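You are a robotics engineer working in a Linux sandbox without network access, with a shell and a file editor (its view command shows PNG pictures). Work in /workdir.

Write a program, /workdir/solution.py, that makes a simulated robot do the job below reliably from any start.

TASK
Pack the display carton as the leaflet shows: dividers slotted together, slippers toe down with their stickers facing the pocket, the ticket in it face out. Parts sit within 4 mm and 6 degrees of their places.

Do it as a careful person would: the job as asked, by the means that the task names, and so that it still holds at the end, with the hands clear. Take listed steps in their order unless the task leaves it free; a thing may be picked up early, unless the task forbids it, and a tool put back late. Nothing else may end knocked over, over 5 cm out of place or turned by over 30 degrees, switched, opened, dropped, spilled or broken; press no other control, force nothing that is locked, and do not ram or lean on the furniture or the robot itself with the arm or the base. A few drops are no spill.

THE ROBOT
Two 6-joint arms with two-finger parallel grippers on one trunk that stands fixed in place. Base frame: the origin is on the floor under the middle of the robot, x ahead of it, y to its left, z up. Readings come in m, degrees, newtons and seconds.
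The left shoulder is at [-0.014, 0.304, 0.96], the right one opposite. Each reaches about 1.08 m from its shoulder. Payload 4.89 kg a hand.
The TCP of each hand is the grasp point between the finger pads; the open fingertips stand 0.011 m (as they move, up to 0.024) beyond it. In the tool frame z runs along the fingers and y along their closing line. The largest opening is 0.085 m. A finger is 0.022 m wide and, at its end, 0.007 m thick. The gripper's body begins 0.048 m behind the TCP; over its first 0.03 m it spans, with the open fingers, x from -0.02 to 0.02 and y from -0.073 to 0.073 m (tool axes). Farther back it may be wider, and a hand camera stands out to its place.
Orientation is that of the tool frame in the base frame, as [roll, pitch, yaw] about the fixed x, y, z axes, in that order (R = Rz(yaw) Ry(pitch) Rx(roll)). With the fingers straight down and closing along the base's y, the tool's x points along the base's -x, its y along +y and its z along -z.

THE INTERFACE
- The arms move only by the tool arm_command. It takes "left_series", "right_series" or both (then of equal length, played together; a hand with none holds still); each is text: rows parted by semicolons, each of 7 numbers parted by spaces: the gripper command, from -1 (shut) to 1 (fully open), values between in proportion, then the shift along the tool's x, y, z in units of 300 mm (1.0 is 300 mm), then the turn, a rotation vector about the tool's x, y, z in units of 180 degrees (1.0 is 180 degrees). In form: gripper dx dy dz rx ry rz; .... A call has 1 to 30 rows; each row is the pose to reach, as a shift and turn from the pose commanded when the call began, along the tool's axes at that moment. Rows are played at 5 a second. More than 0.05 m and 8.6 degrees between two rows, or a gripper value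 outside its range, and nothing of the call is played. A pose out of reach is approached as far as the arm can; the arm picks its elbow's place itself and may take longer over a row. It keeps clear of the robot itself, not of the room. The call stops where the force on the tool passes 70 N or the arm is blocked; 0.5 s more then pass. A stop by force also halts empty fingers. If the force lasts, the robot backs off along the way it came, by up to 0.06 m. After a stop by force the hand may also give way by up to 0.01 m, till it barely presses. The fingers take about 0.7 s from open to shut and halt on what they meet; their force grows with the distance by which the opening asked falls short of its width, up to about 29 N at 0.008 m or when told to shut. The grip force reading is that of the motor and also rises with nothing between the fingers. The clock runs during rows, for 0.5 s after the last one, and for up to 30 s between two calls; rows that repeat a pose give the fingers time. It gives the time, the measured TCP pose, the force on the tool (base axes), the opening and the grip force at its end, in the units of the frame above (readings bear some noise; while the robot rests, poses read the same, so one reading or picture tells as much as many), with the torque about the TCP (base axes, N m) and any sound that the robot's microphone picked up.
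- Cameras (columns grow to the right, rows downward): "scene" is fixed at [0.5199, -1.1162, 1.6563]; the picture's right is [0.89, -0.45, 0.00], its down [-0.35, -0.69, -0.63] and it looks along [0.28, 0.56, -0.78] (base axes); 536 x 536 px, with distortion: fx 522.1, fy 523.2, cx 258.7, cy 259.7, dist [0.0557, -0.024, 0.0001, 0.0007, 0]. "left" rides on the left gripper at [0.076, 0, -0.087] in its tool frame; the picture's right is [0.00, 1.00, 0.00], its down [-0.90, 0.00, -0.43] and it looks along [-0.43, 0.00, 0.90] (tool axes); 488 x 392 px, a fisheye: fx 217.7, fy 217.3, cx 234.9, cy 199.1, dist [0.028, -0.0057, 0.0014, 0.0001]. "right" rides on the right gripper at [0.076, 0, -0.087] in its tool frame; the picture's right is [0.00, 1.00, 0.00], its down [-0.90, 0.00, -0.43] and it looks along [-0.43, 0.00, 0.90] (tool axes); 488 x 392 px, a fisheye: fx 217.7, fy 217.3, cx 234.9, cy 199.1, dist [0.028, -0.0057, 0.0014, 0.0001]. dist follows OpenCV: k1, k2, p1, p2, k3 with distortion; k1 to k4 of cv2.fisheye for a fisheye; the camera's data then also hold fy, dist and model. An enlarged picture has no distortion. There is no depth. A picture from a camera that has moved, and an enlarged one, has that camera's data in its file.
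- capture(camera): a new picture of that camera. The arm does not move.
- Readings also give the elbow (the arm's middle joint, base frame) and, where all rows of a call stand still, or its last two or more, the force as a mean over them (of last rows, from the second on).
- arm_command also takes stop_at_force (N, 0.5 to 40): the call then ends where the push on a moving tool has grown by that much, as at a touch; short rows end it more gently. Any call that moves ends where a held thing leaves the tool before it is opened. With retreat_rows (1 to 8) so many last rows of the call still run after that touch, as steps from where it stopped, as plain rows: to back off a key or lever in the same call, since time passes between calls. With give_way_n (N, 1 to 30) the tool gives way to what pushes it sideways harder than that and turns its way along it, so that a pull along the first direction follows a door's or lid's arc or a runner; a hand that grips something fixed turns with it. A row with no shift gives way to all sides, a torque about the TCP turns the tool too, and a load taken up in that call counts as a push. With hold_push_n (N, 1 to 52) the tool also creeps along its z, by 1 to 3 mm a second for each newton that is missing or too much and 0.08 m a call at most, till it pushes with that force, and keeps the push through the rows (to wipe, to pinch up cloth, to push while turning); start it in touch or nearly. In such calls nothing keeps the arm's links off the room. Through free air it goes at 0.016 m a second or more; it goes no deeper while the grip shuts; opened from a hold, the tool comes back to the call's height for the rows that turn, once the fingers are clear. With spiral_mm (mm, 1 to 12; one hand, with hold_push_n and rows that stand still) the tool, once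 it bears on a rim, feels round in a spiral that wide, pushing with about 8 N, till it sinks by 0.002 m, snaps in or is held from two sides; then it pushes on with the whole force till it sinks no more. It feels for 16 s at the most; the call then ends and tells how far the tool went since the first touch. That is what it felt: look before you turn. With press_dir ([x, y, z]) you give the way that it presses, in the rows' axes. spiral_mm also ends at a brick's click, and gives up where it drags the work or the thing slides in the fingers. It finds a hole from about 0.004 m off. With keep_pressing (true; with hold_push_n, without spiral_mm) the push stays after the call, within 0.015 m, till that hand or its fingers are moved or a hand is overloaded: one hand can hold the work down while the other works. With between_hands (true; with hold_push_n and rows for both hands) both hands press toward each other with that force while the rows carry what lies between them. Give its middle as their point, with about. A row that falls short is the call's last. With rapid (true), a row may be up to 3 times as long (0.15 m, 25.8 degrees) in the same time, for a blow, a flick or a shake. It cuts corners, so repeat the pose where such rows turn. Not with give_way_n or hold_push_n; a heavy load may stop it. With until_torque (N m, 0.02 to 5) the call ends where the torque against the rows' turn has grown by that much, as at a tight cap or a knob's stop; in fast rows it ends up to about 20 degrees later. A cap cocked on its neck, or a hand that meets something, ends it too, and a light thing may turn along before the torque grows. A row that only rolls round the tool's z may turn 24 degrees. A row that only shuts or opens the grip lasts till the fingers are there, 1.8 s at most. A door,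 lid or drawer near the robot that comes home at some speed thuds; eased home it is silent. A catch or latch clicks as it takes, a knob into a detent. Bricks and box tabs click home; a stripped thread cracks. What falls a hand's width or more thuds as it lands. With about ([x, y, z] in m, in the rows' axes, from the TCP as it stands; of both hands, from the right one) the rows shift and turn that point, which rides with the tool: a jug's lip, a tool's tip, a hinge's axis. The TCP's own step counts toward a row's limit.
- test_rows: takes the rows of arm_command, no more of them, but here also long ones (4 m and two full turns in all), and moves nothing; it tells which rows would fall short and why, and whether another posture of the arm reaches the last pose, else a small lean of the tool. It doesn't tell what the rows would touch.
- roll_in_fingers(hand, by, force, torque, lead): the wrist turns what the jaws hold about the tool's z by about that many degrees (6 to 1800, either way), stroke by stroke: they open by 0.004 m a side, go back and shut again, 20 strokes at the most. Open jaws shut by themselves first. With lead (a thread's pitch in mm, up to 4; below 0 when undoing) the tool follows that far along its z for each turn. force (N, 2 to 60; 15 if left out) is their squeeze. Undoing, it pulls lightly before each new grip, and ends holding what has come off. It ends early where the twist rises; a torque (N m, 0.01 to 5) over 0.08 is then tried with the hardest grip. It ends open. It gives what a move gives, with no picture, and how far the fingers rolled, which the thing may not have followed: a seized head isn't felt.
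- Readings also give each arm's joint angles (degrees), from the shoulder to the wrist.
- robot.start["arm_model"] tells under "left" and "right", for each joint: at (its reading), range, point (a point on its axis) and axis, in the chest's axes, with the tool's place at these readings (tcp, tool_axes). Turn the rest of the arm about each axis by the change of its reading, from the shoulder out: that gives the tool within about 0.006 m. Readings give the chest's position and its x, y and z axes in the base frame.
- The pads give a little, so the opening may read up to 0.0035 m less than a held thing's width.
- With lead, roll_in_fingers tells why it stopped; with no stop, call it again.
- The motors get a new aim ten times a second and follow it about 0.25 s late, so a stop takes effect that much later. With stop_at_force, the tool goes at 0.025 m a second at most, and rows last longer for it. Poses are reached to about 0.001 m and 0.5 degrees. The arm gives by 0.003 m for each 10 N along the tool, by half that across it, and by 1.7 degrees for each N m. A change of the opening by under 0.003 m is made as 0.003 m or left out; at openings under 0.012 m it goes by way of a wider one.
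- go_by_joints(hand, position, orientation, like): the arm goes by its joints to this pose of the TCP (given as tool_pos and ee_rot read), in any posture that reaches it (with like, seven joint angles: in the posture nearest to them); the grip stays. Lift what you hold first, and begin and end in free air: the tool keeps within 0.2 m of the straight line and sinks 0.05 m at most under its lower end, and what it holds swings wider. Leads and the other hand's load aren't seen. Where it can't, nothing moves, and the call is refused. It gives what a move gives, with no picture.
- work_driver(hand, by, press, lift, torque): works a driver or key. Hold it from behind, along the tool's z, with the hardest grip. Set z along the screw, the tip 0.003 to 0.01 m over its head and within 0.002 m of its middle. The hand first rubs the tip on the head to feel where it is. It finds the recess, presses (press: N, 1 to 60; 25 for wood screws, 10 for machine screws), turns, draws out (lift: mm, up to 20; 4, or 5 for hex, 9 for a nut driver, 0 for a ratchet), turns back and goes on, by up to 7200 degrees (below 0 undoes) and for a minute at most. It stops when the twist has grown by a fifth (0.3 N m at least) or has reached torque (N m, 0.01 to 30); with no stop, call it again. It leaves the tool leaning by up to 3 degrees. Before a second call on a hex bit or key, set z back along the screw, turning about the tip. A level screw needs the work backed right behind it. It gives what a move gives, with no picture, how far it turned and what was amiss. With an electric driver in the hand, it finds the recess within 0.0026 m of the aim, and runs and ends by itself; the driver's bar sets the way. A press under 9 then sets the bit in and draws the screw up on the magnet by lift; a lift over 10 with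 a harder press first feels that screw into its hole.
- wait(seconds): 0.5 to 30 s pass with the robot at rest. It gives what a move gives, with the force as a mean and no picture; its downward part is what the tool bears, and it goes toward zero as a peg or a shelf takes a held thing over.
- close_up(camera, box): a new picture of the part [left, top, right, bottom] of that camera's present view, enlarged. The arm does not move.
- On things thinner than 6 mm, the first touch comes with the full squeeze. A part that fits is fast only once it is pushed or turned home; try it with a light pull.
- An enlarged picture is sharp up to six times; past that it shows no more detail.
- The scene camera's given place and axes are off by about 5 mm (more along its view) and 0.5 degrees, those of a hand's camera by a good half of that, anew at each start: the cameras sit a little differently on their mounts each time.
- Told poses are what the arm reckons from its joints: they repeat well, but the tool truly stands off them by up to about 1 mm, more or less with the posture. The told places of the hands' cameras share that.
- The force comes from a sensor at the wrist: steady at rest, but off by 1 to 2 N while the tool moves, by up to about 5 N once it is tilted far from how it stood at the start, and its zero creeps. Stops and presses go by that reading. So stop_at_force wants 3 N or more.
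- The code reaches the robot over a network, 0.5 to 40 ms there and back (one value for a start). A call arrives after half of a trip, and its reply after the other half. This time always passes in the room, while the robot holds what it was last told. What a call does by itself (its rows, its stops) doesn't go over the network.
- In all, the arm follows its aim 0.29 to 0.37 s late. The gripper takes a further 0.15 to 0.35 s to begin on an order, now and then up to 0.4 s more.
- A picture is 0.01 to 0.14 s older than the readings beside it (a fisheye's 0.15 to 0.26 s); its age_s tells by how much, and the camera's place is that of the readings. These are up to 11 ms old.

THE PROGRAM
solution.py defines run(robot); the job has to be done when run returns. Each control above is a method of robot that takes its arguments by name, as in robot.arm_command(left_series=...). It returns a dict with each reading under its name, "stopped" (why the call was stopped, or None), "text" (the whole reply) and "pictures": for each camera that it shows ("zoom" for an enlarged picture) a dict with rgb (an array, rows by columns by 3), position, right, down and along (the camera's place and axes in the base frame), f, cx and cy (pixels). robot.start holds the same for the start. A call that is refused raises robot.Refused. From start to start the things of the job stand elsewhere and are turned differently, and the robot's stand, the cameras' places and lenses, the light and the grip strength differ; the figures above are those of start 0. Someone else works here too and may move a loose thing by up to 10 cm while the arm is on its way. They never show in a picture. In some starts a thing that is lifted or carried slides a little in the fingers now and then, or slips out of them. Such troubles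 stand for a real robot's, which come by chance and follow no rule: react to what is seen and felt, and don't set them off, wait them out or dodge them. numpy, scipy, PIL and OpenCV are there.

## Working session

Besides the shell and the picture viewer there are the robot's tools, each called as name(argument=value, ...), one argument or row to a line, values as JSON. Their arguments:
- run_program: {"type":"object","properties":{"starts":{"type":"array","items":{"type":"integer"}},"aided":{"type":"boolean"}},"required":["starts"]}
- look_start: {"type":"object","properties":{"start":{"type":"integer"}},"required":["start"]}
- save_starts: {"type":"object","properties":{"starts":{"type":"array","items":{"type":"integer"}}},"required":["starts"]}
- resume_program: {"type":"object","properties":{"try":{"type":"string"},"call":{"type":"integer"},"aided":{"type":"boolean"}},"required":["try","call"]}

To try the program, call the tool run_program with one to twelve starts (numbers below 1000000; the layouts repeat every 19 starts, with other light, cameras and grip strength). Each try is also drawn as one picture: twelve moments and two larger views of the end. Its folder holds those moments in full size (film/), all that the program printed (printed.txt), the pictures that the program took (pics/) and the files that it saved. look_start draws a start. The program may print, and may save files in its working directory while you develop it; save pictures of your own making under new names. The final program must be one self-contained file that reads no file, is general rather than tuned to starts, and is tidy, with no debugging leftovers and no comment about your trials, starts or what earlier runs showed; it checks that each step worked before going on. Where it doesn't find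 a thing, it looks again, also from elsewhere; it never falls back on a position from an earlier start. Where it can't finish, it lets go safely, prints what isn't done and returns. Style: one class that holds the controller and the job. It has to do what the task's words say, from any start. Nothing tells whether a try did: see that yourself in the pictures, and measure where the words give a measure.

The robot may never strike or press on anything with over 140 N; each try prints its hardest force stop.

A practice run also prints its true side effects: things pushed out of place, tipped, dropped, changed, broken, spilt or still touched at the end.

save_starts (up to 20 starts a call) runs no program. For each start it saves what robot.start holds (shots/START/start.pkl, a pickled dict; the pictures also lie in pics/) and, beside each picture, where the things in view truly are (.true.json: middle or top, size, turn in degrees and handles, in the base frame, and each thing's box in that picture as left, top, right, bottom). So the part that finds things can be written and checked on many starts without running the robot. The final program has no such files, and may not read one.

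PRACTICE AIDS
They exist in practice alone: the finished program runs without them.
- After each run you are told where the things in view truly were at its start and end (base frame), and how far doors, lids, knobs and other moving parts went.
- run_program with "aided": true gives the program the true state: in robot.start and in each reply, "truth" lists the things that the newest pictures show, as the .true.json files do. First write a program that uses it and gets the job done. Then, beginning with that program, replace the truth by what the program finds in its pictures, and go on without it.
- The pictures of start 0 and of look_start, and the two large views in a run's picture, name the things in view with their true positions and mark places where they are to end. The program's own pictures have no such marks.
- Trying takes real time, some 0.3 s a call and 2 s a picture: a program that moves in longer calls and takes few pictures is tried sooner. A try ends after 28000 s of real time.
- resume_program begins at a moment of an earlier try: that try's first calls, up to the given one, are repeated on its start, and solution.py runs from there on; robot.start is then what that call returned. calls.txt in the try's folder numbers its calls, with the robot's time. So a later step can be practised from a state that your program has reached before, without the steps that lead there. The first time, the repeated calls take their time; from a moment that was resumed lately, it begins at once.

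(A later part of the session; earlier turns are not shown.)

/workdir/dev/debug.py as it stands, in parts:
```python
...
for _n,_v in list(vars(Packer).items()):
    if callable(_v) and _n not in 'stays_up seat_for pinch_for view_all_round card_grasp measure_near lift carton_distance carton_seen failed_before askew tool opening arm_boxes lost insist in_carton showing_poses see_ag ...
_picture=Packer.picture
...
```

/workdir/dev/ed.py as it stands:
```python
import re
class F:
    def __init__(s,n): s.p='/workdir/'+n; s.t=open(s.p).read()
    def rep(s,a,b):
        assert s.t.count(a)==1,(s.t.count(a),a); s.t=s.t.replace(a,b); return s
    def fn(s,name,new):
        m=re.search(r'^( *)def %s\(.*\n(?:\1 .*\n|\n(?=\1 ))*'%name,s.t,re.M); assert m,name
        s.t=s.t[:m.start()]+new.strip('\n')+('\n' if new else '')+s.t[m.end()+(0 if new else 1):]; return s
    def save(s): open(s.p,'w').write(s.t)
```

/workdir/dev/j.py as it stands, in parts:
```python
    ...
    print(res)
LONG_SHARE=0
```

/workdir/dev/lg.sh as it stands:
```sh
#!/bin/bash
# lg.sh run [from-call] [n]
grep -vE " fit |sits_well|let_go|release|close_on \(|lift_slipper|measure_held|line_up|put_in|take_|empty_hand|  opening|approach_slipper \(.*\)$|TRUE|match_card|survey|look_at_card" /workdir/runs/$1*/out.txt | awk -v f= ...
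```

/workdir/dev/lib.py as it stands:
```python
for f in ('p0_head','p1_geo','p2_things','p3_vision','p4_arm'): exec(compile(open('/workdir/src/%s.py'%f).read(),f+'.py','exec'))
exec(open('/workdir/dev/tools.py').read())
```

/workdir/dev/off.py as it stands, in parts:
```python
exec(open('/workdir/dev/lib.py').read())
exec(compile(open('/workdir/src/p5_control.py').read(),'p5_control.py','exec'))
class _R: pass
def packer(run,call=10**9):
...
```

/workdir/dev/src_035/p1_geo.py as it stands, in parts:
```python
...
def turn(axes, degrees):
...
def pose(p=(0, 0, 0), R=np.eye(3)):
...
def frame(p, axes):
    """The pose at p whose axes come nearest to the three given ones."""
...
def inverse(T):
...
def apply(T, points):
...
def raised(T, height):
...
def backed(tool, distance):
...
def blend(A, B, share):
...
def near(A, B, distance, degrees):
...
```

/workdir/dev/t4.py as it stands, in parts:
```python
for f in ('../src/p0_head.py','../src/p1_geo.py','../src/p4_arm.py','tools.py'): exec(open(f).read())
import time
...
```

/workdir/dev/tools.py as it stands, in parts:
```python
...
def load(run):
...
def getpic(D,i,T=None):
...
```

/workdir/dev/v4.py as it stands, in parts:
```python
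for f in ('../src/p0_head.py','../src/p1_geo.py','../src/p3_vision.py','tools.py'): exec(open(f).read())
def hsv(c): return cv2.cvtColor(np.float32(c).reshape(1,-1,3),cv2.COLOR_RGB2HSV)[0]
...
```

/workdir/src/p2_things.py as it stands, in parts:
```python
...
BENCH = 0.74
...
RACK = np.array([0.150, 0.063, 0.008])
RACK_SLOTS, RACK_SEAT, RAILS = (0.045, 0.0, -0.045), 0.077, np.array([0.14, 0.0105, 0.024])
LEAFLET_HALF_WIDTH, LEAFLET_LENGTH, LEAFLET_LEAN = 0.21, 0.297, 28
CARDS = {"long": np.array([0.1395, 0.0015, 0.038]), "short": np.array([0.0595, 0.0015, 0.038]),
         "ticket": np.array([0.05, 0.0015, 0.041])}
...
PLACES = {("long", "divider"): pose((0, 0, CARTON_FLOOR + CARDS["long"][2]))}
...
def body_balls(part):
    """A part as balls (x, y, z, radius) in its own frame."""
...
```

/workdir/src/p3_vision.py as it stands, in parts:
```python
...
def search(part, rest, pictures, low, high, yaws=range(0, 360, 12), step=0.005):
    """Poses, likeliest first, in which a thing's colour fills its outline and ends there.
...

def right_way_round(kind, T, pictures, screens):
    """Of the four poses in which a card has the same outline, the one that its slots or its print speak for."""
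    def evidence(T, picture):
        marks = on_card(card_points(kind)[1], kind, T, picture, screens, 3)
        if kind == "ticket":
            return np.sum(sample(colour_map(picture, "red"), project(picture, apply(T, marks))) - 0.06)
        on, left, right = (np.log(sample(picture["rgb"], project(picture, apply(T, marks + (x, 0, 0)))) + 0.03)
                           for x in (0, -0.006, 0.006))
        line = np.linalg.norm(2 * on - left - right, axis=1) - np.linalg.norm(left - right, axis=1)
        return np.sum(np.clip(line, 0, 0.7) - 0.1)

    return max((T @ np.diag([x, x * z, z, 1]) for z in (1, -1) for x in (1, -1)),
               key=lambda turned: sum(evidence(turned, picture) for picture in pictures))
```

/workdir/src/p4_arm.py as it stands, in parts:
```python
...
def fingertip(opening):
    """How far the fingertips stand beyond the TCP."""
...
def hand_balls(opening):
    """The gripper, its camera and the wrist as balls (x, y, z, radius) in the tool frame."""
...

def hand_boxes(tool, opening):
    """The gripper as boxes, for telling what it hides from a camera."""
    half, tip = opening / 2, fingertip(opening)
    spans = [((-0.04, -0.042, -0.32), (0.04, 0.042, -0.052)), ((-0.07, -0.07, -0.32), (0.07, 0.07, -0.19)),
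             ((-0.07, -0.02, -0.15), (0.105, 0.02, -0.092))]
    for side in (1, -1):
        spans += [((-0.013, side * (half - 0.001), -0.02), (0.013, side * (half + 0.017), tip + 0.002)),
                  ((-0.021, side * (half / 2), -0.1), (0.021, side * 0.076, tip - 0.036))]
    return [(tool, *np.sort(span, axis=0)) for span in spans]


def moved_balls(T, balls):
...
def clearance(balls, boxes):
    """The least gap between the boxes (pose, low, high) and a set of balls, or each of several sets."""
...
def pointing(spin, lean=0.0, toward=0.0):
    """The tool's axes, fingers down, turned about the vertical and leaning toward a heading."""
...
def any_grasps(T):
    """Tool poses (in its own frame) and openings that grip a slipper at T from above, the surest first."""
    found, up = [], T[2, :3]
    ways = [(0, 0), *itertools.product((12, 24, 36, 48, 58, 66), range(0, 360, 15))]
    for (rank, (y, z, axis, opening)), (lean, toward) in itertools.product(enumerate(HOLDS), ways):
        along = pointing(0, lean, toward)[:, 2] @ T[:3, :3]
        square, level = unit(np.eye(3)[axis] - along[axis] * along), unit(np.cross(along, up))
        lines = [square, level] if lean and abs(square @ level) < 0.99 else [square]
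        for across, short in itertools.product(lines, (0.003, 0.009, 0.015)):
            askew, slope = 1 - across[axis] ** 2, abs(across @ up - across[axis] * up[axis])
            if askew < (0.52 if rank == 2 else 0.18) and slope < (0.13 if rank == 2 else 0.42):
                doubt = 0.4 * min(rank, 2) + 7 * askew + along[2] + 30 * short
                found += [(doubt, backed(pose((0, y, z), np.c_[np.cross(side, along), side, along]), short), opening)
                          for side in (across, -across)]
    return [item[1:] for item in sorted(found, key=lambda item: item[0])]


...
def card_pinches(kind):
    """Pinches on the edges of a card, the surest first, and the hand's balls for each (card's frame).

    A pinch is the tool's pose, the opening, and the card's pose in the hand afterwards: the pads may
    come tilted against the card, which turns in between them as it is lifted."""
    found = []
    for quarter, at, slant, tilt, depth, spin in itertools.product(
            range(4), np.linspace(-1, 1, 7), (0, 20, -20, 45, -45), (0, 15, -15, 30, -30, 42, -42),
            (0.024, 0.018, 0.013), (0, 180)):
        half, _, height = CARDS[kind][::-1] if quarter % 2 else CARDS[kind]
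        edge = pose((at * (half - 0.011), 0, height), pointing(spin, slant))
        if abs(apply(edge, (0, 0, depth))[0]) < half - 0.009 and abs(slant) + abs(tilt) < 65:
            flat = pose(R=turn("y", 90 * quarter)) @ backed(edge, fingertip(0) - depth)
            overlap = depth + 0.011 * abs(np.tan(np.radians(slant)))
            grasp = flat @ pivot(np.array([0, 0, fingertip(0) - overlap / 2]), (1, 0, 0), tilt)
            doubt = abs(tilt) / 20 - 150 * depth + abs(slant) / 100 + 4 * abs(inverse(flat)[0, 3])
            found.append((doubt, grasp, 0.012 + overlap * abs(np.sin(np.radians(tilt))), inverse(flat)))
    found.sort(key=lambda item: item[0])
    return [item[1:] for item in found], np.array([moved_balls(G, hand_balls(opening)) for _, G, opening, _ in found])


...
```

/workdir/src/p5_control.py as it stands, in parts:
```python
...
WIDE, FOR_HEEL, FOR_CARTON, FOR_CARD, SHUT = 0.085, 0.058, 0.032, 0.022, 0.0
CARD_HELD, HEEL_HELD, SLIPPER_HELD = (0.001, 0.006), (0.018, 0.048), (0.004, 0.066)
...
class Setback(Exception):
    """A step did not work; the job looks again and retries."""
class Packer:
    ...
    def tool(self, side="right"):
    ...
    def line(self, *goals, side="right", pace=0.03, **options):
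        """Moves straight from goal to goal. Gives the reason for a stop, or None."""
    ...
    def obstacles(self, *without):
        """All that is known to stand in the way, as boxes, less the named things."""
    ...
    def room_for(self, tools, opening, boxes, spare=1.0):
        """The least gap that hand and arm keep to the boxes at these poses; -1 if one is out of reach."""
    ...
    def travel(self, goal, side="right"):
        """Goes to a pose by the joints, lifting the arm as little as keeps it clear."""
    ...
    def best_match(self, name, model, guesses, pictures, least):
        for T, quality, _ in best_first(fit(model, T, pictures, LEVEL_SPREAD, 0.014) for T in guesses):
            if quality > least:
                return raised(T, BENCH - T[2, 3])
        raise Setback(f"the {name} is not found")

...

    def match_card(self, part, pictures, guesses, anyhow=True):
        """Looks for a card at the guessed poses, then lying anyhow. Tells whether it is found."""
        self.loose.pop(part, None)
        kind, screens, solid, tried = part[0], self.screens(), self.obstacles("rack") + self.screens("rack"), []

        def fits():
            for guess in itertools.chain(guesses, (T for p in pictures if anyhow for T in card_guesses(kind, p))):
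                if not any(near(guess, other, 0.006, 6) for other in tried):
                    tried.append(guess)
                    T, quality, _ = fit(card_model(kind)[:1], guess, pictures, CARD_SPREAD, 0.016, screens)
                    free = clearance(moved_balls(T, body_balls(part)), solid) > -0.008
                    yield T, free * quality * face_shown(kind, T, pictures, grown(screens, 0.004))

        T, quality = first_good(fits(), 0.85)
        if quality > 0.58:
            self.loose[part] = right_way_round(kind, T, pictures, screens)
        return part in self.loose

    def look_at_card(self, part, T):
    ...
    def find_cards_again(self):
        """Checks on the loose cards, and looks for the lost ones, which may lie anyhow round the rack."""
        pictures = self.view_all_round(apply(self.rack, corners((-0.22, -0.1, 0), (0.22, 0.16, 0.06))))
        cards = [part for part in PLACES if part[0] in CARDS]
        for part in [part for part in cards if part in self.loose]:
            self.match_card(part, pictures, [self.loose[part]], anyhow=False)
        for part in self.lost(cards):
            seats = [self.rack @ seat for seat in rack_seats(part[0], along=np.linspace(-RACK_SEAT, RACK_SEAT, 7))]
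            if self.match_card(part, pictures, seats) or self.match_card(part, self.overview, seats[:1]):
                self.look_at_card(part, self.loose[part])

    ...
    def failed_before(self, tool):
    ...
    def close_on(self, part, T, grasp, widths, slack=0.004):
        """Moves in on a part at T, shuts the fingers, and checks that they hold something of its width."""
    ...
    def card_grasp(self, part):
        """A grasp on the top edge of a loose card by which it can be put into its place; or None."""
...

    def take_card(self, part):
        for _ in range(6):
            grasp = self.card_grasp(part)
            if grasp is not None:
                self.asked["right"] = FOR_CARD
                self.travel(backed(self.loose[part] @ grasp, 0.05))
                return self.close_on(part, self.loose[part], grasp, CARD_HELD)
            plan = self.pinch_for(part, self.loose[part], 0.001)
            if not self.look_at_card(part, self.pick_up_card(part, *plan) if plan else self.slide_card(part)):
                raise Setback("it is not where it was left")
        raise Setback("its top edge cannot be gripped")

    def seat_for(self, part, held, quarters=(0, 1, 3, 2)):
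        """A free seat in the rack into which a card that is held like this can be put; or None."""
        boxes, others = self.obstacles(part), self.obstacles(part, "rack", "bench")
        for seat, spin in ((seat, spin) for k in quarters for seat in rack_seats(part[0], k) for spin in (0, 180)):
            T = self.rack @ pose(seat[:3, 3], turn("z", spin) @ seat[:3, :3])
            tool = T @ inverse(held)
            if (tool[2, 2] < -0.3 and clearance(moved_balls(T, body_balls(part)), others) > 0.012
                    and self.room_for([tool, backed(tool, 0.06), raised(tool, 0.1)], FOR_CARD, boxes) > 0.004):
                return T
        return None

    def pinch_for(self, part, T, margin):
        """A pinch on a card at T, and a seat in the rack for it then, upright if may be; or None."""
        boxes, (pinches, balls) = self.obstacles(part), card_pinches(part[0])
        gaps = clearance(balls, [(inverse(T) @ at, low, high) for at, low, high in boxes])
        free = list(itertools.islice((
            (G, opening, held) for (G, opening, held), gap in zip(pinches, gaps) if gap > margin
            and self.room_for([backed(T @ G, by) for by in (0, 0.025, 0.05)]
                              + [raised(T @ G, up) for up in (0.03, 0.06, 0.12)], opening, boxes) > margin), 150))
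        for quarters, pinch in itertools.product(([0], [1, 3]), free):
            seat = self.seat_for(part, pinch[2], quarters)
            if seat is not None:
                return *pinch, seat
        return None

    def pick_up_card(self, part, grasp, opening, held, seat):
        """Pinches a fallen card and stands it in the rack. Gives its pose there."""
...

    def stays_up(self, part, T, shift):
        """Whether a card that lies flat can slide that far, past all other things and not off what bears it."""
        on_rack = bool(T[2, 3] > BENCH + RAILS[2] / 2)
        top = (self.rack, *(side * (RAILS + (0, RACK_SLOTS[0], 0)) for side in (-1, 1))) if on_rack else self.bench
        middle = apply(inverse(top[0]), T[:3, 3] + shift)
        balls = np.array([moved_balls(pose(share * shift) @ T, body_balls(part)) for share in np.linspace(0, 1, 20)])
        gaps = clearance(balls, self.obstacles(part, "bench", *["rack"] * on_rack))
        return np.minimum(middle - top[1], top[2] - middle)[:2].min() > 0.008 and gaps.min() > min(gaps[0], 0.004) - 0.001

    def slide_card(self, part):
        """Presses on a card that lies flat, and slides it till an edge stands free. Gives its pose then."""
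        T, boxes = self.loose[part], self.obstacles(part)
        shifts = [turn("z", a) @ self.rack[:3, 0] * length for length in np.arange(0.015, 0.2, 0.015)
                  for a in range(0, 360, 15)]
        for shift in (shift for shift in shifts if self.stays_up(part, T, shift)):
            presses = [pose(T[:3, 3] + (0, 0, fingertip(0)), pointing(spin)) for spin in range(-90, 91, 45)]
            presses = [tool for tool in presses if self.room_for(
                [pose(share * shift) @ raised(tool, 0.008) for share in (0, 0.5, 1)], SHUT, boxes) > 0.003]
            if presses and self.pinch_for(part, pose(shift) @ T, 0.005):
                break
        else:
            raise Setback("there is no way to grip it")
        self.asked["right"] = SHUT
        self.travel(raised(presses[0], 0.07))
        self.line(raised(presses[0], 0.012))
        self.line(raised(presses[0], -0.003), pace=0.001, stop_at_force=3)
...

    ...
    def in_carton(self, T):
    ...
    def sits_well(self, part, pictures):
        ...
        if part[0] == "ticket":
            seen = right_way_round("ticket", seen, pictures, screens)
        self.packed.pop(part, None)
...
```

```bash
cd /workdir/dev; cat > e.py <<'E'
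from ed import F
f=F('src/p5_control.py')
f.rep('def match_card(self, part, pictures, guesses, anyhow=True):','def match_card(self, part, pictures, guesses, least=0.75, anyhow=True):')
f.rep('''        if quality > 0.58:
            self.loose[part] = right_way_round''','''        if quality > least:
            self.loose[part] = right_way_round''')
f.rep('if self.match_card(part, pictures, seats) or self.match_card(part, self.overview, seats[:1]):\n                self.look_at_card(part, self.loose[part])',
'''for views in (pictures, self.overview):
                if self.match_card(part, views, seats, 0.55) and self.look_at_card(part, self.loose[part]):
                    break''')
f.fn('take_card','''
    def take_card(self, part):
        for _ in range(6):
            grasp = self.card_grasp(part)
            if grasp is not None:
                self.asked["right"] = FOR_CARD
                self.travel(backed(self.loose[part] @ grasp, 0.05))
                return self.close_on(part, self.loose[part], grasp, CARD_HELD)
            if not self.look_at_card(part, self.relay_card(part)):
                raise Setback("it is not where it was left")
        raise Setback("its top edge cannot be gripped")

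    def relay_card(self, part):
        """Brings a fallen card a step nearer to standing upright in the rack. Gives its pose then."""
        plan = self.pinch_for(part, self.loose[part], 0.004)
        slide = None if plan else self.slide_for(part)
        if slide:
            return self.slide_card(*slide)
        plan = plan or self.pinch_for(part, self.loose[part], 0.0015)
        if not plan:
            raise Setback("there is no way to grip it")
        return self.pick_up_card(part, *plan)
''')
f.rep('''            (G, opening, held) for (G, opening, held), gap in zip(pinches, gaps) if gap > margin
            and self''','''            (G, opening, held) for (G, opening, held), gap in zip(pinches, gaps)
            if gap > margin and not self.failed_before(T @ G)
            and self''')
f.fn('stays_up','''
    def slide_for(self, part):
        """For a card that lies nearly flat: where to press on it, and a pose to slide it to for a pinch; or None."""
        T, balls, boxes = self.loose[part], body_balls(part), self.obstacles(part)
        on_rack = bool(moved_balls(T, balls)[:, 2].max() > BENCH + RAILS[2] - 0.002)
        bearer, low, high = (self.rack, -RAILS - (0, RACK_SLOTS[0], 0), RAILS + (0, RACK_SLOTS[0], 0)) if on_rack else self.bench
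        level = frame((*T[:2, 3], BENCH + on_rack * RAILS[2] + 0.0015), T[:3, :3].T * [(1, 1, 0), (0, 0, 1), (1, 1, 0)])
        uphill, others = -np.sign(T[2, 1]) * T[:3, 1] * (1, 1, 0), self.obstacles(part, "bench", *["rack"] * on_rack)
        if not near(T, level, 0.015, 32):
            return None
        for length, angle in itertools.product(np.arange(0.015, 0.2, 0.01), range(0, 360, 15)):
            way = turn("z", angle) @ self.rack[:3, 0]
            goal = pose(length * way) @ level
            gaps = clearance(np.array([moved_balls(blend(level, goal, k / 12), balls) for k in range(13)]), others)
            middle = apply(inverse(bearer), goal[:3, 3])
            if (way @ uphill > np.linalg.norm(uphill) - 0.1 and gaps.min() > min(gaps[0], 0.004) - 0.001
                    and np.minimum(middle - low, high - middle)[:2].min() > 0.008):
                presses = (pose(T[:3, 3] + (0, 0, fingertip(0)), pointing(spin)) for spin in (0, 45, -45, 90, -90))
                press = next((tool for tool in presses if self.room_for(
                    [pose(k / 2 * length * way) @ raised(tool, level[2, 3] - T[2, 3] + 0.008) for k in range(3)],
                    SHUT, boxes) > 0.003), None)
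                if press is not None and self.pinch_for(part, goal, 0.005):
                    return press, goal
        return None
''')
f.fn('slide_card','''
    def slide_card(self, press, goal):
        """Presses on the middle of a card with the fingertips and slides it. Gives its pose then."""
        self.asked["right"] = SHUT
        self.travel(raised(press, 0.07))
        self.line(raised(press, 0.014))
        self.line(raised(press, -0.003), pace=0.001, stop_at_force=3)
        self.line(pose((goal[:3, 3] - press[:3, 3]) * (1, 1, 0)) @ self.tool(), pace=0.002, hold_push_n=3)
        self.line(raised(self.tool(), 0.07))
        return goal
''').save()
f=F('src/p4_arm.py')
f.rep('''    return [item[1:] for item in found], np.array([moved_balls(G, hand_balls(opening)) for _, G, opening, _ in found])''',
'''    return [item[1:] for item in found], np.array([moved_balls(G, np.vstack([hand_balls(opening), tip_corners(opening)]))
                                                   for _, G, opening, _ in found])''')
f.rep('''def hand_boxes(tool''','''def tip_corners(opening):
    """The corners of the fingertips, as balls of no size."""
    return [(x, side * (opening / 2 + y), fingertip(opening), 0)
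            for x in (-0.011, 0, 0.011) for y in (0, 0.007) for side in (-1, 1)]


def hand_boxes(tool''').save()
f=F('dev/debug.py'); f.rep("'stays_up seat_for","'relay_card seat_for").save()
E
python3 e.py; cat > t.py <<'E'
exec(open('/workdir/dev/off.py').read())
for run,k,kind in (('040_start44',195,'short'),('040_start47',305,'short'),('040_start47',396,'short'),('040_start47',452,'ticket'),('040_start47',218,'short'),('040_start44',671,'short'),('040_start44',820,'ticket')):
    p=packer(run,0); f=p.D['fits'][k]; T=f['result'][0]; P=[getpic(p.D,i,X) for i,X in f['pics']]
    part=[q for q in PLACES if q[0]==kind][0]
    for q in list(p.loose):
        if q[0] in CARDS: del p.loose[q]
    sh=[q for q in PLACES if q[0]=='short' and q!=part]
    for X,lo,hi in f['args'][2]:
        if np.allclose(hi,CARDS['short']) and not p.in_carton(X) and sh: p.loose[sh.pop()]=X
        if np.allclose(hi,CARDS['ticket']): p.loose['ticket','card']=X
    p.loose[part]=T=right_way_round(kind,T,P,f['args'][2]); t=time.time()
    a=p.pinch_for(part,T,0.004); t1=time.time(); s=None if a else p.slide_for(part)
    print(run,k,(apply(inverse(p.rack),T[:3,3])*1000).round(),'pinch' if a else '', None if not s else (apply(inverse(p.rack),s[1][:3,3])*1000).round(),'%.1f %.1f'%(t1-t,time.time()-t1))
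E
python3 t.py
```

```text
040_start44 195 [44. 77. 16.]  None 1.8 14.8
040_start47 305 [-80.  75.  17.]  [-97.  44.  25.] 0.9 1.2
040_start47 396 [-78.   3.  28.]  None 0.9 2.0
040_start47 452 [90. 81. 16.]  [107.  18.  25.] 1.7 15.6
040_start47 218 [53. 42. 26.]  [118.  42.  25.] 0.9 34.2
040_start44 671 [-84. -43.  26.] pinch None 1.2 0.0
040_start44 820 [85. 49. 27.] pinch None 0.7 0.0
```

```bash
cd /workdir/dev; cat > e.py <<'E'
from ed import F
f=F('src/p5_control.py')
f.rep('if press is not None and self.pinch_for(part, goal, 0.005):','if press is not None and (np.linalg.norm(uphill) > 0.15 or self.pinch_for(part, goal, 0.005)):').save()
E
python3 e.py; sed -i 's/^    a=p.pinch_for.*/    a=[m for m in (1.5,2,2.5,3,4) if p.pinch_for(part,T,m\/1000)]; t1=time.time(); s=None if k==218 or 4 in a else p.slide_for(part)/; s/.pinch. if a else ../a/' t.py; python3 t.py; python3 ms.py 0.8 4 040.47:f396
```

```text
040_start44 195 [44. 77. 16.] [] [26. 47. 25.] 4.9 0.2
040_start47 305 [-80.  75.  17.] [] [-97.  44.  25.] 3.5 0.3
040_start47 396 [-78.   3.  28.] [] None 3.7 1.5
040_start47 452 [90. 81. 16.] [] [81. 47. 25.] 4.8 0.3
040_start47 218 [53. 42. 26.] [1.5, 2, 2.5] None 4.0 0.0
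040_start44 671 [-84. -43.  26.] [1.5, 2, 2.5, 3, 4] None 6.5 0.0
040_start44 820 [85. 49. 27.] [1.5, 2, 2.5, 3, 4] None 3.7 0.0
```

View /workdir/dev/a.png

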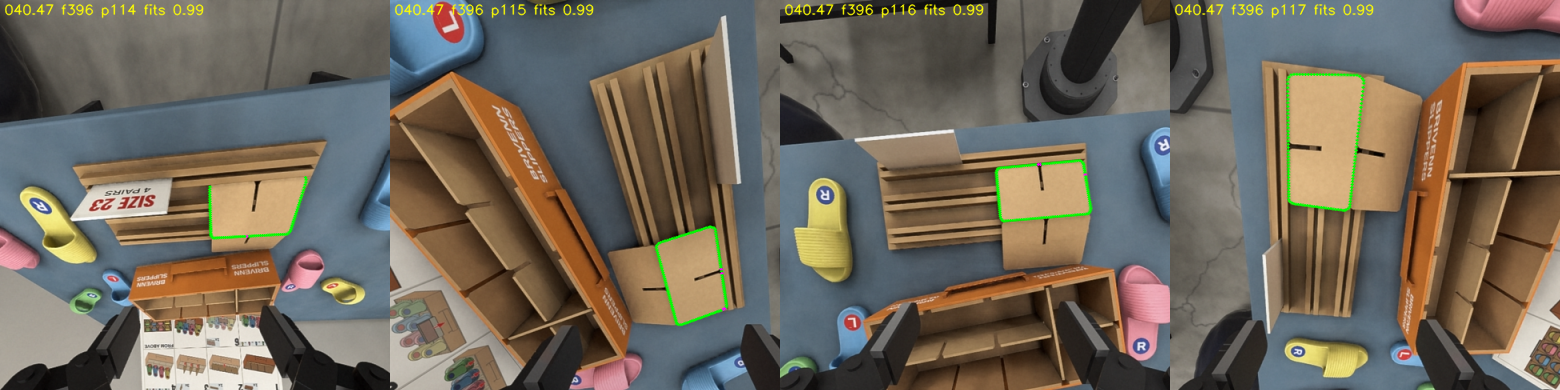

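```bash
cd /workdir/dev; cat > e.py <<'E'
from ed import F
f=F('src/p5_control.py')
f.fn('relay_card','')
f.rep('''            if not self.look_at_card(part, self.relay_card(part)):''','''            plan = self.pinch_for(part, self.loose[part], 0.002)
            if not self.look_at_card(part, self.pick_up_card(part, *plan) if plan else self.slide_card(part)):''')
f.fn('slide_for','''
    def slide_for(self, part):
        """Where to press on a fallen card, and the pose to slide it to: up onto the rack, or where it can be pinched."""
        T, balls, boxes = self.loose[part], body_balls(part), self.obstacles(part)
        on_rack = bool(moved_balls(T, balls)[:, 2].max() > BENCH + RAILS[2] - 0.002)
        bearer, low, high = (self.rack, -RACK_TOP, RACK_TOP) if on_rack else self.bench
        level = frame((*T[:2, 3], BENCH + on_rack * RAILS[2] + 0.0015), T[:3, :3].T * [(1, 1, 0), (0, 0, 1), (1, 1, 0)])
        uphill, others = -np.sign(T[2, 1]) * T[:3, 1] * (1, 1, 0), self.obstacles(part, "bench", *["rack"] * on_rack)
        slope = np.linalg.norm(uphill)
        presses = [pose(T[:3, 3] + (0, 0, fingertip(0)), pointing(spin)) for spin in (0, 45, -45, 90, -90)]
        for length, angle in itertools.product(np.arange(0.015, 0.2, 0.01), range(0, 360, 15)):
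            shift = turn("z", angle) @ self.rack[:3, 0] * length
            way = [pose(share * shift) for share in np.linspace(0, 1, 13)]
            gaps = clearance(np.array([moved_balls(step @ level, balls) for step in way]), others)
            middle = apply(inverse(bearer), T[:3, 3] + shift)
            if (slope < min(shift @ uphill / length + 0.1, 0.55) and gaps.min() > min(gaps[0], 0.004) - 0.001
                    and np.minimum(middle - low, high - middle)[:2].min() > 0.008):
                press = next((tool for tool in presses if self.room_for(
                    [step @ raised(tool, 0.012) for step in way[::6]], SHUT, boxes) > 0.003), None)
                if press is not None and (slope > 0.15 or self.pinch_for(part, way[-1] @ level, 0.004)):
                    return press, way[-1] @ level
        raise Setback("there is no way to grip it")
''')
f.rep('''    def slide_card(self, press, goal):
        """Presses on the middle of a card with the fingertips and slides it. Gives its pose then."""
''','''    def slide_card(self, part):
        """Presses on the middle of a fallen card with the fingertips and slides it. Gives its pose then."""
        press, goal = self.slide_for(part)
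''').save()
f=F('src/p2_things.py')
f.rep('''LEAFLET_HALF_WIDTH, LEAFLET_LENGTH''','''RACK_TOP = RAILS + (0, RACK_SLOTS[0], 0)
LEAFLET_HALF_WIDTH, LEAFLET_LENGTH''') if 0 else None
f.rep('''np.array([0.14, 0.0105, 0.024])
''','''np.array([0.14, 0.0105, 0.024])
RACK_TOP = RAILS + (0, RACK_SLOTS[0], 0)
''').save()
E
python3 e.py; cd ..; ./build.sh dev/debug.py dev/j.py
```

```text
1859 solution.py
```

run_program(
  starts=[44],
  aided=true,
)

```text
start 44: the program ran to its end; ended at 1120 s after 557 calls; force stops 0; side effects: none; picture: runs/041_start44/film.png
truly, at the start (base frame, m): display carton middle [0.908, -0.442, 0.782], turned -85.0 degrees; long divider middle [0.738, -0.42, 0.786], turned -90.0 degrees; size ticket middle [0.648, -0.497, 0.789], turned -90.0 degrees; short divider middle [0.693, -0.343, 0.786], turned -90.0 degrees; short divider middle [0.693, -0.497, 0.786], turned -90.0 degrees; short divider middle [0.648, -0.343, 0.786], turned -90.0 degrees; left yellow toddler slipper middle [0.977, -0.03, 0.766], turned -166.0 degrees; right yellow toddler slipper middle [0.672, -0.635, 0.766], turned -90.0 degrees; left pink toddler slipper middle [0.652, -0.774, 0.766], turned 179.0 degrees; right pink toddler slipper middle [0.906, -0.188, 0.766], turned -89.0 degrees; left blue toddler slipper middle [0.782, -0.787, 0.766], turned -67.0 degrees; right blue toddler slipper middle [0.722, -0.197, 0.766], turned -90.0 degrees; left green toddler slipper middle [0.697, -0.055, 0.766], turned -141.0 degrees; right green toddler slipper middle [0.991, -0.718, 0.766], turned -106.0 degrees; hinge pin middle [0.679, 0.16, 0.757], turned -90.0 degrees; cartridge fuse middle [0.675, 0.234, 0.759], turned -90.0 degrees
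truly, at the end (base frame, m): display carton middle [0.909, -0.442, 0.782], turned -85.0 degrees; long divider middle [0.913, -0.441, 0.782], turned -85.0 degrees; size ticket middle [0.847, -0.448, 0.801], turned -85.0 degrees; short divider middle [0.913, -0.442, 0.782], turned 4.0 degrees; short divider middle [0.906, -0.372, 0.782], turned 5.0 degrees; short divider middle [0.919, -0.51, 0.782], turned -175.0 degrees; left yellow toddler slipper middle [0.977, -0.03, 0.766], turned -166.0 degrees; right yellow toddler slipper middle [0.672, -0.635, 0.766], turned -90.0 degrees; left pink toddler slipper middle [0.652, -0.774, 0.766], turned 179.0 degrees; right pink toddler slipper middle [0.906, -0.188, 0.766], turned -89.0 degrees; left blue toddler slipper middle [0.782, -0.787, 0.766], turned -67.0 degrees; right blue toddler slipper middle [0.722, -0.197, 0.766], turned -90.0 degrees; left green toddler slipper middle [0.697, -0.055, 0.766], turned -141.0 degrees; right green toddler slipper middle [0.991, -0.718, 0.766], turned -106.0 degrees; leaflet middle [1.119, -0.43, 0.873], turned -90.0 degrees; insulating bar middle [0.74, 0.49, 0.765], turned -90.0 degrees
[True, True, True, True, True]
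```

```bash
cd /workdir; python3 dev/cl.py 041 | cut -c1-220 | head -50; dev/lg.sh 037_start48 205 25; grep -A0 -E '^ *(22[2-9]) ' runs/037_start48/calls.txt | cut -c1-200
```

```text
== 041_start44
c72 DROP s1 [.046 .004 .0] [0 4 -10]
   c90 t f192 q.97/1.00 n1 [78 -46 50] up [.0 .01 1.0] err 1.8
   c90 s f219 q.97/1.00 n27 [76 74 17] up [.01 .91 -.41] err 1.0 | SLIDE
   c111 s f229 q.98/1.00 n1 [61 53 27] up [.02 1.0 -.03] err 2.4
   c111 PINCH at [49 6 23] dir [-.7 .67 -.25] down -.66 seat [77 45 46] | w12.7 | w2.8 | PLACED s1 | w2.8
c153 DROP s2 [.022 -.013 .0] [0 6 -16
   c171 s f264 q.98/1.00 n24 [-93 84 19] up [-.52 .82 -.23] err 1.5 | SLIDE
   c192 PINCH at [-44 6 -12] dir [.81 .5 .3] down -.68 seat [77 0 68] | w12.5 | HELD f278 q0.99 w2.8 [3.2 -1.1 1.2 0.2 -1.2 -0.4]
   c217 s f279 q.91/1.00 n1 [78 -2 65] up [1.0 -.01 -.0] err 2.9 | w3.2 | HELD f280 q0.95 w2.8 [-3.4 1.1 0.6 0.3 -0.1 0.3] | PLACED s2 | w2.8
c239 DROP s3 [.043 -.008 .0] [0 2 5]
   c257 t f287 q.98/1.00 n1 [78 -46 50] up [.0 .01 1.0] err 1.8
   c257 s f309 q.98/1.00 n22 [-55 12 27] up [-.05 1.0 -.0] err 1.8 | SLIDE
   c278 s f319 q.97/1.00 n1 [-84 5 26] up [-.01 1.0 .02] err 1.7 | SLIDE | SLIDE
   c304 s f321 q.99/1.00 n1 [-93 23 27] up [-.01 1.0 -.03] err 2.4
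   c304 PINCH at [-48 4 -18] dir [.74 .67 .0] down -.67 seat [77 0 68] | w9.7 | HELD f322 q0.97 w2.8 [5.4 -1.5 0.8 0.3 -0.9 -0.9]
   c329 s f367 q.88/1.00 n45 [76 -5 65] up [-1.0 .01 -.01] err 2.5
   c329 PINCH at [8 0 15] dir [-.34 .0 -.94] down -.33 seat [77 0 46] | w3.2 | HELD f368 q0.97 w2.8 [1.5 -0.8 -7 -0.4 -1.2 -0.1]
   c369 s f369 q.94/1.00 n1 [78 -2 46] up [-.0 .04 -1.0] err 1.0
   c369 PINCH at [8 0 -15] dir [-.34 .0 .94] down -.94 seat [77 0 68] | w2.8
   c398 s f371 q.90/1.00 n1 [78 6 68] up [-1.0 .01 .0] err 1.0 | c398 NOTE its top edge cannot be gripped
   c416 t f375 q.96/.83 n1 [78 -46 50] up [.0 .0 1.0] err 1.8
   c416 PINCH at [8 0 15] dir [-.34 .0 -.94] down -.34 seat [77 0 46] | w3.2 | w2.8 | PLACED s3 | w2.8
c459 DROP t [.027 -.002 .0] [0 3 -5]
   c477 t f416 q.86/1.00 n24 [81 7 25] up [.0 1.0 -.03] err .8 | SLIDE
   c498 t f427 q.97/1.00 n2 [92 16 26] up [.0 1.0 .01] err 1.7 | SLIDE | SLIDE
   c524 PINCH at [40 6 16] dir [-.7 .67 -.25] down -.67 seat [77 0 49] | w14.0 | HELD f430 q0.99 w2.8 [-1.7 -0.9 -3.5 -0.3 -2.7 0.1] | w2.8 | HELD f432 q0.90 w2.8 [-0.5 -1.2 -2.7 -0.3 0.1 -0.1] | PLACED t 

 407 c205 MOVED right pink [0.918, -0.207, 0.766] -83.0 -> [0.927, -0.204, 0.766] -84.0 1 [0.739, 0.793]
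 409 c206 MOVED right pink [0.927, -0.204, 0.766] -84.0 -> [0.942, -0.198, 0.765] -83.0 1 [0.737, 0.792]
 409 c206 STOP row 4 (right hand): the held thing left the tool; the comma [-0.5, 0.4, 0.1] 0.0
 410 c206 SETBACK in relay_slipper rp it did not come up
 410 c206 recover rp
 423 c213 inspect rp
 426 c217 PLACED lg [ 1.5 -0.8 -0. 0. -0.8 0.6] | lb [ 1.9 -0.8 -0. -0.1 -0.7 -0.1] | lp [ 2. -0.4 -0. -0.3 -1.9 0.9] | ly [ 1.4 -1.1 -0. 0.1 -2.1 1.1] | ry [-2. -0.7 0. -0.1 1.1 -0.3]
 426 c217 find_cards
 437 c221 find_slippers
 437 c221 arrange_carton
 437 c221 pack_part rp
 437 c221 relay_slipper rp
 437 c221 open_grasps rp 0.01
 437 c221 spot_for rp
 437 c221 approach_slipper rp 0.085
 448 c225 MOVED right pink [0.943, -0.198, 0.766] -83.0 -> [0.956, -0.195, 0.773] -84.0 2 [0.745, 0.8]
 451 c226 MOVED right pink [0.956, -0.195, 0.773] -84.0 -> [0.971, -0.192, 0.791] -87.0 16 [0.743, 0.839]
 451 c226 STOP row 5 (right hand): the held thing left the tool; the comma [-0.9, 0.2, 4.3] 0.0057
 453 c226 SETBACK in relay_slipper rp it did not come up
 453 c226 recover rp
 453 c227 STOP row 3 (right hand): the force on the tool passed its limit [-0.5, 0.9, 0.5] 0.0
 464 c233 inspect rp
 468 c237 PLACED lg [ 1.5 -0.8 -0. 0.1 -0.8 0.6] | lb [ 1.9 -1. -0. -0.1 -0.8 -0. ] | lp [ 1.8 -0.6 -0. -0.2 -1.9 0.8] | ly [ 1.3 -1.4 -0. 0.3 -2.1 0.9] | ry [-1.8 -1.3 0. 0.1 1.2 -0.1]
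 468 c237 find_cards

222 444.7 s arm_command
223 444.7 s close_up
224 448.4 s arm_command
225 451.2 s arm_command
226 453.0 s arm_command
227 453.9 s arm_command
228 459.1 s arm_command
229 459.1 s close_up
```

```bash
cd /workdir; cat > dev/t.py <<'E'
exec(open('/workdir/dev/off.py').read())
import re
rows=[]
for d in sorted(glob.glob('/workdir/runs/03[3-7]_*')):
    L=open(d+'/out.txt').read().split('\n'); D=None
    for i,l in enumerate(L):
        if re.search(r"c\d+ relay_slipper",l):
            seg=L[i+1:i+40]; e=next((k for k,s in enumerate(seg) if 'lay_down' in s or 'SETBACK' in s or 'relay_slipper' in s),0); seg=seg[:e+1]
            ft=[int(s.split()[3]) for s in seg if ' fit ' in s]; op=[s.split()[3] for s in seg if ' opening ' in s]
            if not ft or not op: continue
            D=D or load(d+'/log.pkl'); f=D['fits'][ft[0]]; G=inverse(f['result'][0])@backed(D['pics'][f['pics'][0][0]]['tool'],-0.07)
            print(d[-11:],(G[:3,3]*1000).round(),G[:3,2].round(1),G[:3,1].round(1),op[0],'FAIL' if 'SETBACK' in seg[-1] else '')
E
python3 dev/t.py | sed -E 's/ +/ /g; s/_start//'
```

```text
03324 [-0. 24. 15.] [ 0.6 -0.1 -0.8] [-0. -1. 0.] 30.7 
03324 [-0. 22. 1.] [ 0.2 -0. -1. ] [-1. -0. -0.2] 34.8 
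03324 [ 1. 23. 16.] [-0.3 -0.3 -0.9] [-0.1 1. -0.2] 31.2 
03338 [-0. 24. 18.] [ 0.1 -0.2 -1. ] [ 0. 1. -0.2] 30.7 
03338 [ 1. 23. 1.] [ 0. -0. -1.] [-1. -0. -0.] 34.5 
03338 [-1. 24. 16.] [-0. 0. -1.] [0. 1. 0.] 29.9 
03339 [-1. 25. 16.] [-0.6 -0.2 -0.8] [-0.1 1. -0.1] 32.4 
03340 [-1. 21. 1.] [-0. 0.4 -0.9] [-1. -0. 0.] 35.1 
03340 [-0. 25. 16.] [ 0.2 0. -1. ] [-0. 1. 0.] 30.8 
03340 [-1. 21. 2.] [-0. -0. -1.] [-1. -0. 0.] 34.7 
03341 [-0. 22. 1.] [-0. -0. -1.] [ 1. -0. -0.] 34.3 
03341 [ 1. 25. 16.] [-0.2 0. -1. ] [0. 1. 0.] 30.5 
03341 [ 5. 28. 19.] [-0.5 -0.4 -0.8] [-0.2 0.9 -0.3] 32.4 
03649 [-1. 22. 1.] [-0. 0. -1.] [ 1. 0. -0.] 34.0 
03649 [-1. 22. 0.] [-0. 0.2 -1. ] [-1. -0. 0.] 34.0 
03649 [-0. 26. 17.] [ 0.4 0. -0.9] [-0. 1. 0.] 31.2 
03649 [ 3. 27. 22.] [-0.2 -0.4 -0.9] [-0.1 0.9 -0.3] 32.0 
03649 [ 1. 22. 6.] [ 0.1 0.2 -1. ] [ 1. -0. 0.1] 34.8 
03742 [ 0. 22. -0.] [-0. -0. -1.] [ 1. 0. -0.] 35.2 
03742 [-2. 21. 2.] [ 0. 0. -1.] [-1. -0. -0.] 36.7 
03742 [-1. 24. 16.] [-0.2 -0. -1. ] [-0. 1. -0.] 33.2 
03742 [ 1. 20. -0.] [-0.1 0.2 -1. ] [ 1. 0. -0.1] 36.3 
03744 [ 0. 24. 16.] [-0.4 -0. -0.9] [ 0. -1. 0.] 36.0 
03744 [-0. 23. 15.] [-0.4 0. -0.9] [0. 1. 0.] 31.2 
03744 [ 0. 21. 1.] [ 0. -0. -1.] [-1. -0. 0.] 34.9 
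03745 [ 1. 21. 1.] [-0. 0. -1.] [1. 0. 0.] 38.4 
03745 [ 0. 23. 1.] [ 0. -0. -1.] [1. 0. 0.] 38.0 
03745 [-1. 24. 15.] [ 0.2 -0.1 -1. ] [ 0. 1. -0.1] 38.0 
03745 [ 5. -51. -1.] [-0.4 0.5 -0.8] [-0.8 -0.6 -0. ] 44.5 FAIL
03745 [ 2. -52. -1.] [-0.3 0.5 -0.8] [ 0.9 0.5 -0. ] 36.9 
03746 [ 0. 24. 16.] [-0.4 -0. -0.9] [-0. 1. 0.] 32.0 
03747 [ 0. 23. 1.] [ 0. 0. -1.] [1. 0. 0.] 36.3 
03747 [-1. 24. 1.] [-0. -0.2 -1. ] [ 1. -0. -0.] 37.3 
03748 [ 0. 22. -2.] [-0. -0. -1.] [ 1. 0. -0.] 35.9 
03748 [-2. 25. 16.] [-0.4 0.1 -0.9] [0. 1. 0.1] 33.6 
03748 [ 2. 23. 28.] [-0.1 0.2 -1. ] [0. 1. 0.2] 25.2 FAIL
03748 [ 1. 24. 16.] [-0.1 0.2 -1. ] [0. 1. 0.2] 31.9 FAIL
03748 [-3. 23. 14.] [ 0.4 0. -0.9] [-0. 1. 0.] 31.9 
03748 [ 2. 22. -1.] [ 0. 0.2 -1. ] [-1. 0. -0.] 36.3 
03750 [-2. 24. 2.] [-0. 0. -1.] [ 1. -0. -0.] 35.7 
03750 [ 1. 24. 14.] [ 0.2 0. -1. ] [0. 1. 0.] 33.6 
03750 [ 0. 24. 21.] [-0. -0. -1.] [-0. -1. 0.] 32.3 
03750 [ 0. 23. 16.] [ 0.2 0. -1. ] [-0. 1. 0.] 33.6 
03751 [ 0. 25. 17.] [ 0. 0. -1.] [-0. -1. -0.] 34.8 
03751 [-6. 28. 25.] [ 0.4 -0.4 -0.8] [ 0.2 0.9 -0.4] 34.0 
03751 [ 0. 22. 2.] [ 0. -0. -1.] [-1. -0. 0.] 36.0 
03752 [-1. 21. 1.] [ 0. -0. -1.] [1. 0. 0.] 37.6 
03752 [-1. 24. 16.] [-0. 0. -1.] [-0. 1. 0.] 37.2 
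03752 [-1. 22. 0.] [ 0. 0.2 -1. ] [-1. -0. -0.] 37.6 
```

```bash
cd /workdir; grep -A5 "slide_for" runs/041_start44/out.txt | grep -E "touch|MOVED|STOP" | cut -c1-170; python3 - <<'E'
import pickle,numpy as np
D=pickle.load(open('/workdir/runs/041_start44/log.pkl','rb'))
for c,n,tr in D['truth']:
    if 266<=c<=292 and n=='arm_command':
        print(c,[(t['centre'],t['yaw'],t['tilt']) for t in tr if t['name'].startswith('short') and t['centre'][0]<.8],end='; ')
E
```

```text
  188 c101   touch row 11 (right hand): the force on the tool changed by as mu [0.4, 0.5, 1.1] 0.0
  190 c102 MOVED short divider [0.693, -0.343, 0.786] -90.0 -> [0.746, -0.479, 0.765] -91.0 90 [0.764, 0.767] tool [0.74, -0.48, 0.79]
  341 c182   touch row 15 (right hand): the force on the tool changed by as mu [1.5, -0.2, 1.3] 0.0
  344 c183 MOVED short divider [0.775, -0.325, 0.758] -59.0 -> [0.764, -0.319, 0.766] -62.0 90 [0.764, 0.767] tool [0.74, -0.3, 0.79]
  532 c268   touch row 17 (right hand): the force on the tool changed by as mu [0.4, -0.2, 1.2] 0.0
  536 c269 MOVED short divider [0.913, -0.442, 0.782] 4.0 -> [0.697, -0.334, 0.765] -89.0 90 [0.764, 0.767] tool [0.69, -0.32, 0.79]
  568 c281   touch row 17 (right hand): the force on the tool changed by as mu [0.3, 0.6, 0.7] 0.0
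  572 c282 MOVED short divider [0.913, -0.442, 0.782] 4.0 -> [0.705, -0.328, 0.765] -89.0 90 [0.764, 0.767] tool [0.71, -0.32, 0.79]
  599 c294   touch row 16 (right hand): the force on the tool changed by as mu [0.2, 0.1, 0.6] 0.0
  603 c295 MOVED short divider [0.913, -0.442, 0.782] 4.0 -> [0.715, -0.326, 0.765] -89.0 90 [0.764, 0.767] tool [0.72, -0.32, 0.79]
  980 c488   touch row 17 (right hand): the force on the tool changed by as mu [1.1, 0.6, 1.5] 0.0
  984 c489 MOVED size ticket [0.7, -0.499, 0.765] -90.0 -> [0.709, -0.511, 0.765] -90.0 90 [0.764, 0.767] tool [0.72, -0.53, 0.79]
 1012 c501   touch row 15 (right hand): the force on the tool changed by as mu [0.9, 0.6, 0.9] 0.0
 1016 c502 MOVED size ticket [0.71, -0.511, 0.766] -90.0 -> [0.714, -0.517, 0.765] -89.0 90 [0.764, 0.767] tool [0.72, -0.52, 0.79]
 1040 c514   touch row 17 (right hand): the force on the tool changed by as mu [0.8, 0.9, 1.6] 0.0
 1044 c515 MOVED size ticket [0.714, -0.517, 0.765] -89.0 -> [0.717, -0.523, 0.765] -89.0 90 [0.764, 0.767] tool [0.72, -0.53, 0.79]
266 [([0.704, -0.363, 0.765], -87.0, 90)]; 267 [([0.704, -0.363, 0.765], -87.0, 90)]; 268 [([0.704, -0.363, 0.765], -87.0, 90)]; 269 [([0.697, -0.334, 0.765], -89.0, 90)]; 270 [([0.697, -0.334, 0.765], -89.0, 90)]; 271 [([0.697, -0.334, 0.765], -89.0, 90)]; 273 [([0.697, -0.334, 0.765], -89.0, 90)]; 275 [([0.697, -0.334, 0.765], -89.0, 90)]; 277 [([0.697, -0.334, 0.765], -89.0, 90)]; 279 [([0.697, -0.334, 0.765], -89.0, 90)]; 280 [([0.697, -0.334, 0.765], -89.0, 90)]; 281 [([0.697, -0.334, 0.765], -89.0, 90)]; 282 [([0.705, -0.328, 0.765], -89.0, 90)]; 283 [([0.705, -0.328, 0.765], -89.0, 90)]; 284 [([0.705, -0.328, 0.765], -89.0, 90)]; 286 [([0.705, -0.328, 0.765], -89.0, 90)]; 288 [([0.705, -0.328, 0.765], -89.0, 90)]; 290 [([0.705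, -0.328, 0.765], -89.0, 90)]; 292 [([0.705, -0.328, 0.765], -89.0, 90)]; 
```

```bash
cd /workdir/dev; cat > e.py <<'E'
from ed import F
f=F('src/p5_control.py')
f.rep('''        self.line(pose((goal[:3, 3] - press[:3, 3]) * (1, 1, 0)) @ self.tool(), pace=0.002, hold_push_n=3)''',
'''        shift = pose((goal[:3, 3] - press[:3, 3]) * (1, 1, 0))
        self.line(self.tool(), self.tool(), shift @ self.tool(), pace=0.003, hold_push_n=5)''')
f.rep('''    def take_card(self, part):
        for _ in range(6):''','''    def take_card(self, part):
        for _ in range(9):''')
f.rep('self.loose[part] = right_way_round(kind, T, pictures, screens)','self.loose[part] = right_way_round(kind, T, pictures, screens, guesses[0])')
f.rep('right_way_round("ticket", seen, pictures, screens)','right_way_round("ticket", seen, pictures, screens, place)').save()
f=F('src/p3_vision.py')
f.rep('def right_way_round(kind, T, pictures, screens):','def right_way_round(kind, T, pictures, screens, expected):')
f.rep('''               key=lambda turned: sum(evidence(turned, picture) for picture in pictures))''','''               key=lambda way: 3 * near(way, expected, 0.03, 25) + sum(evidence(way, picture) for picture in pictures))''').save()
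f=F('src/p4_arm.py')
f.rep('''            if askew < (0.52 if rank == 2 else 0.18) and slope < (0.13 if rank == 2 else 0.42):''','''            slips_off = axis == 1 and across[1] * across[2] > 0.08  # the strap slopes down to the toe
            if askew < (0.52 if rank == 2 else 0.18) and slope < (0.13 if rank == 2 else 0.42) and not slips_off:''').save()
f=F('dev/j.py'); f.rep('LONG_SHARE=0','LONG_SHARE=0.6').save()
E
python3 e.py; cd ..; ./build.sh dev/debug.py dev/j.py
```

```text
1861 solution.py
```

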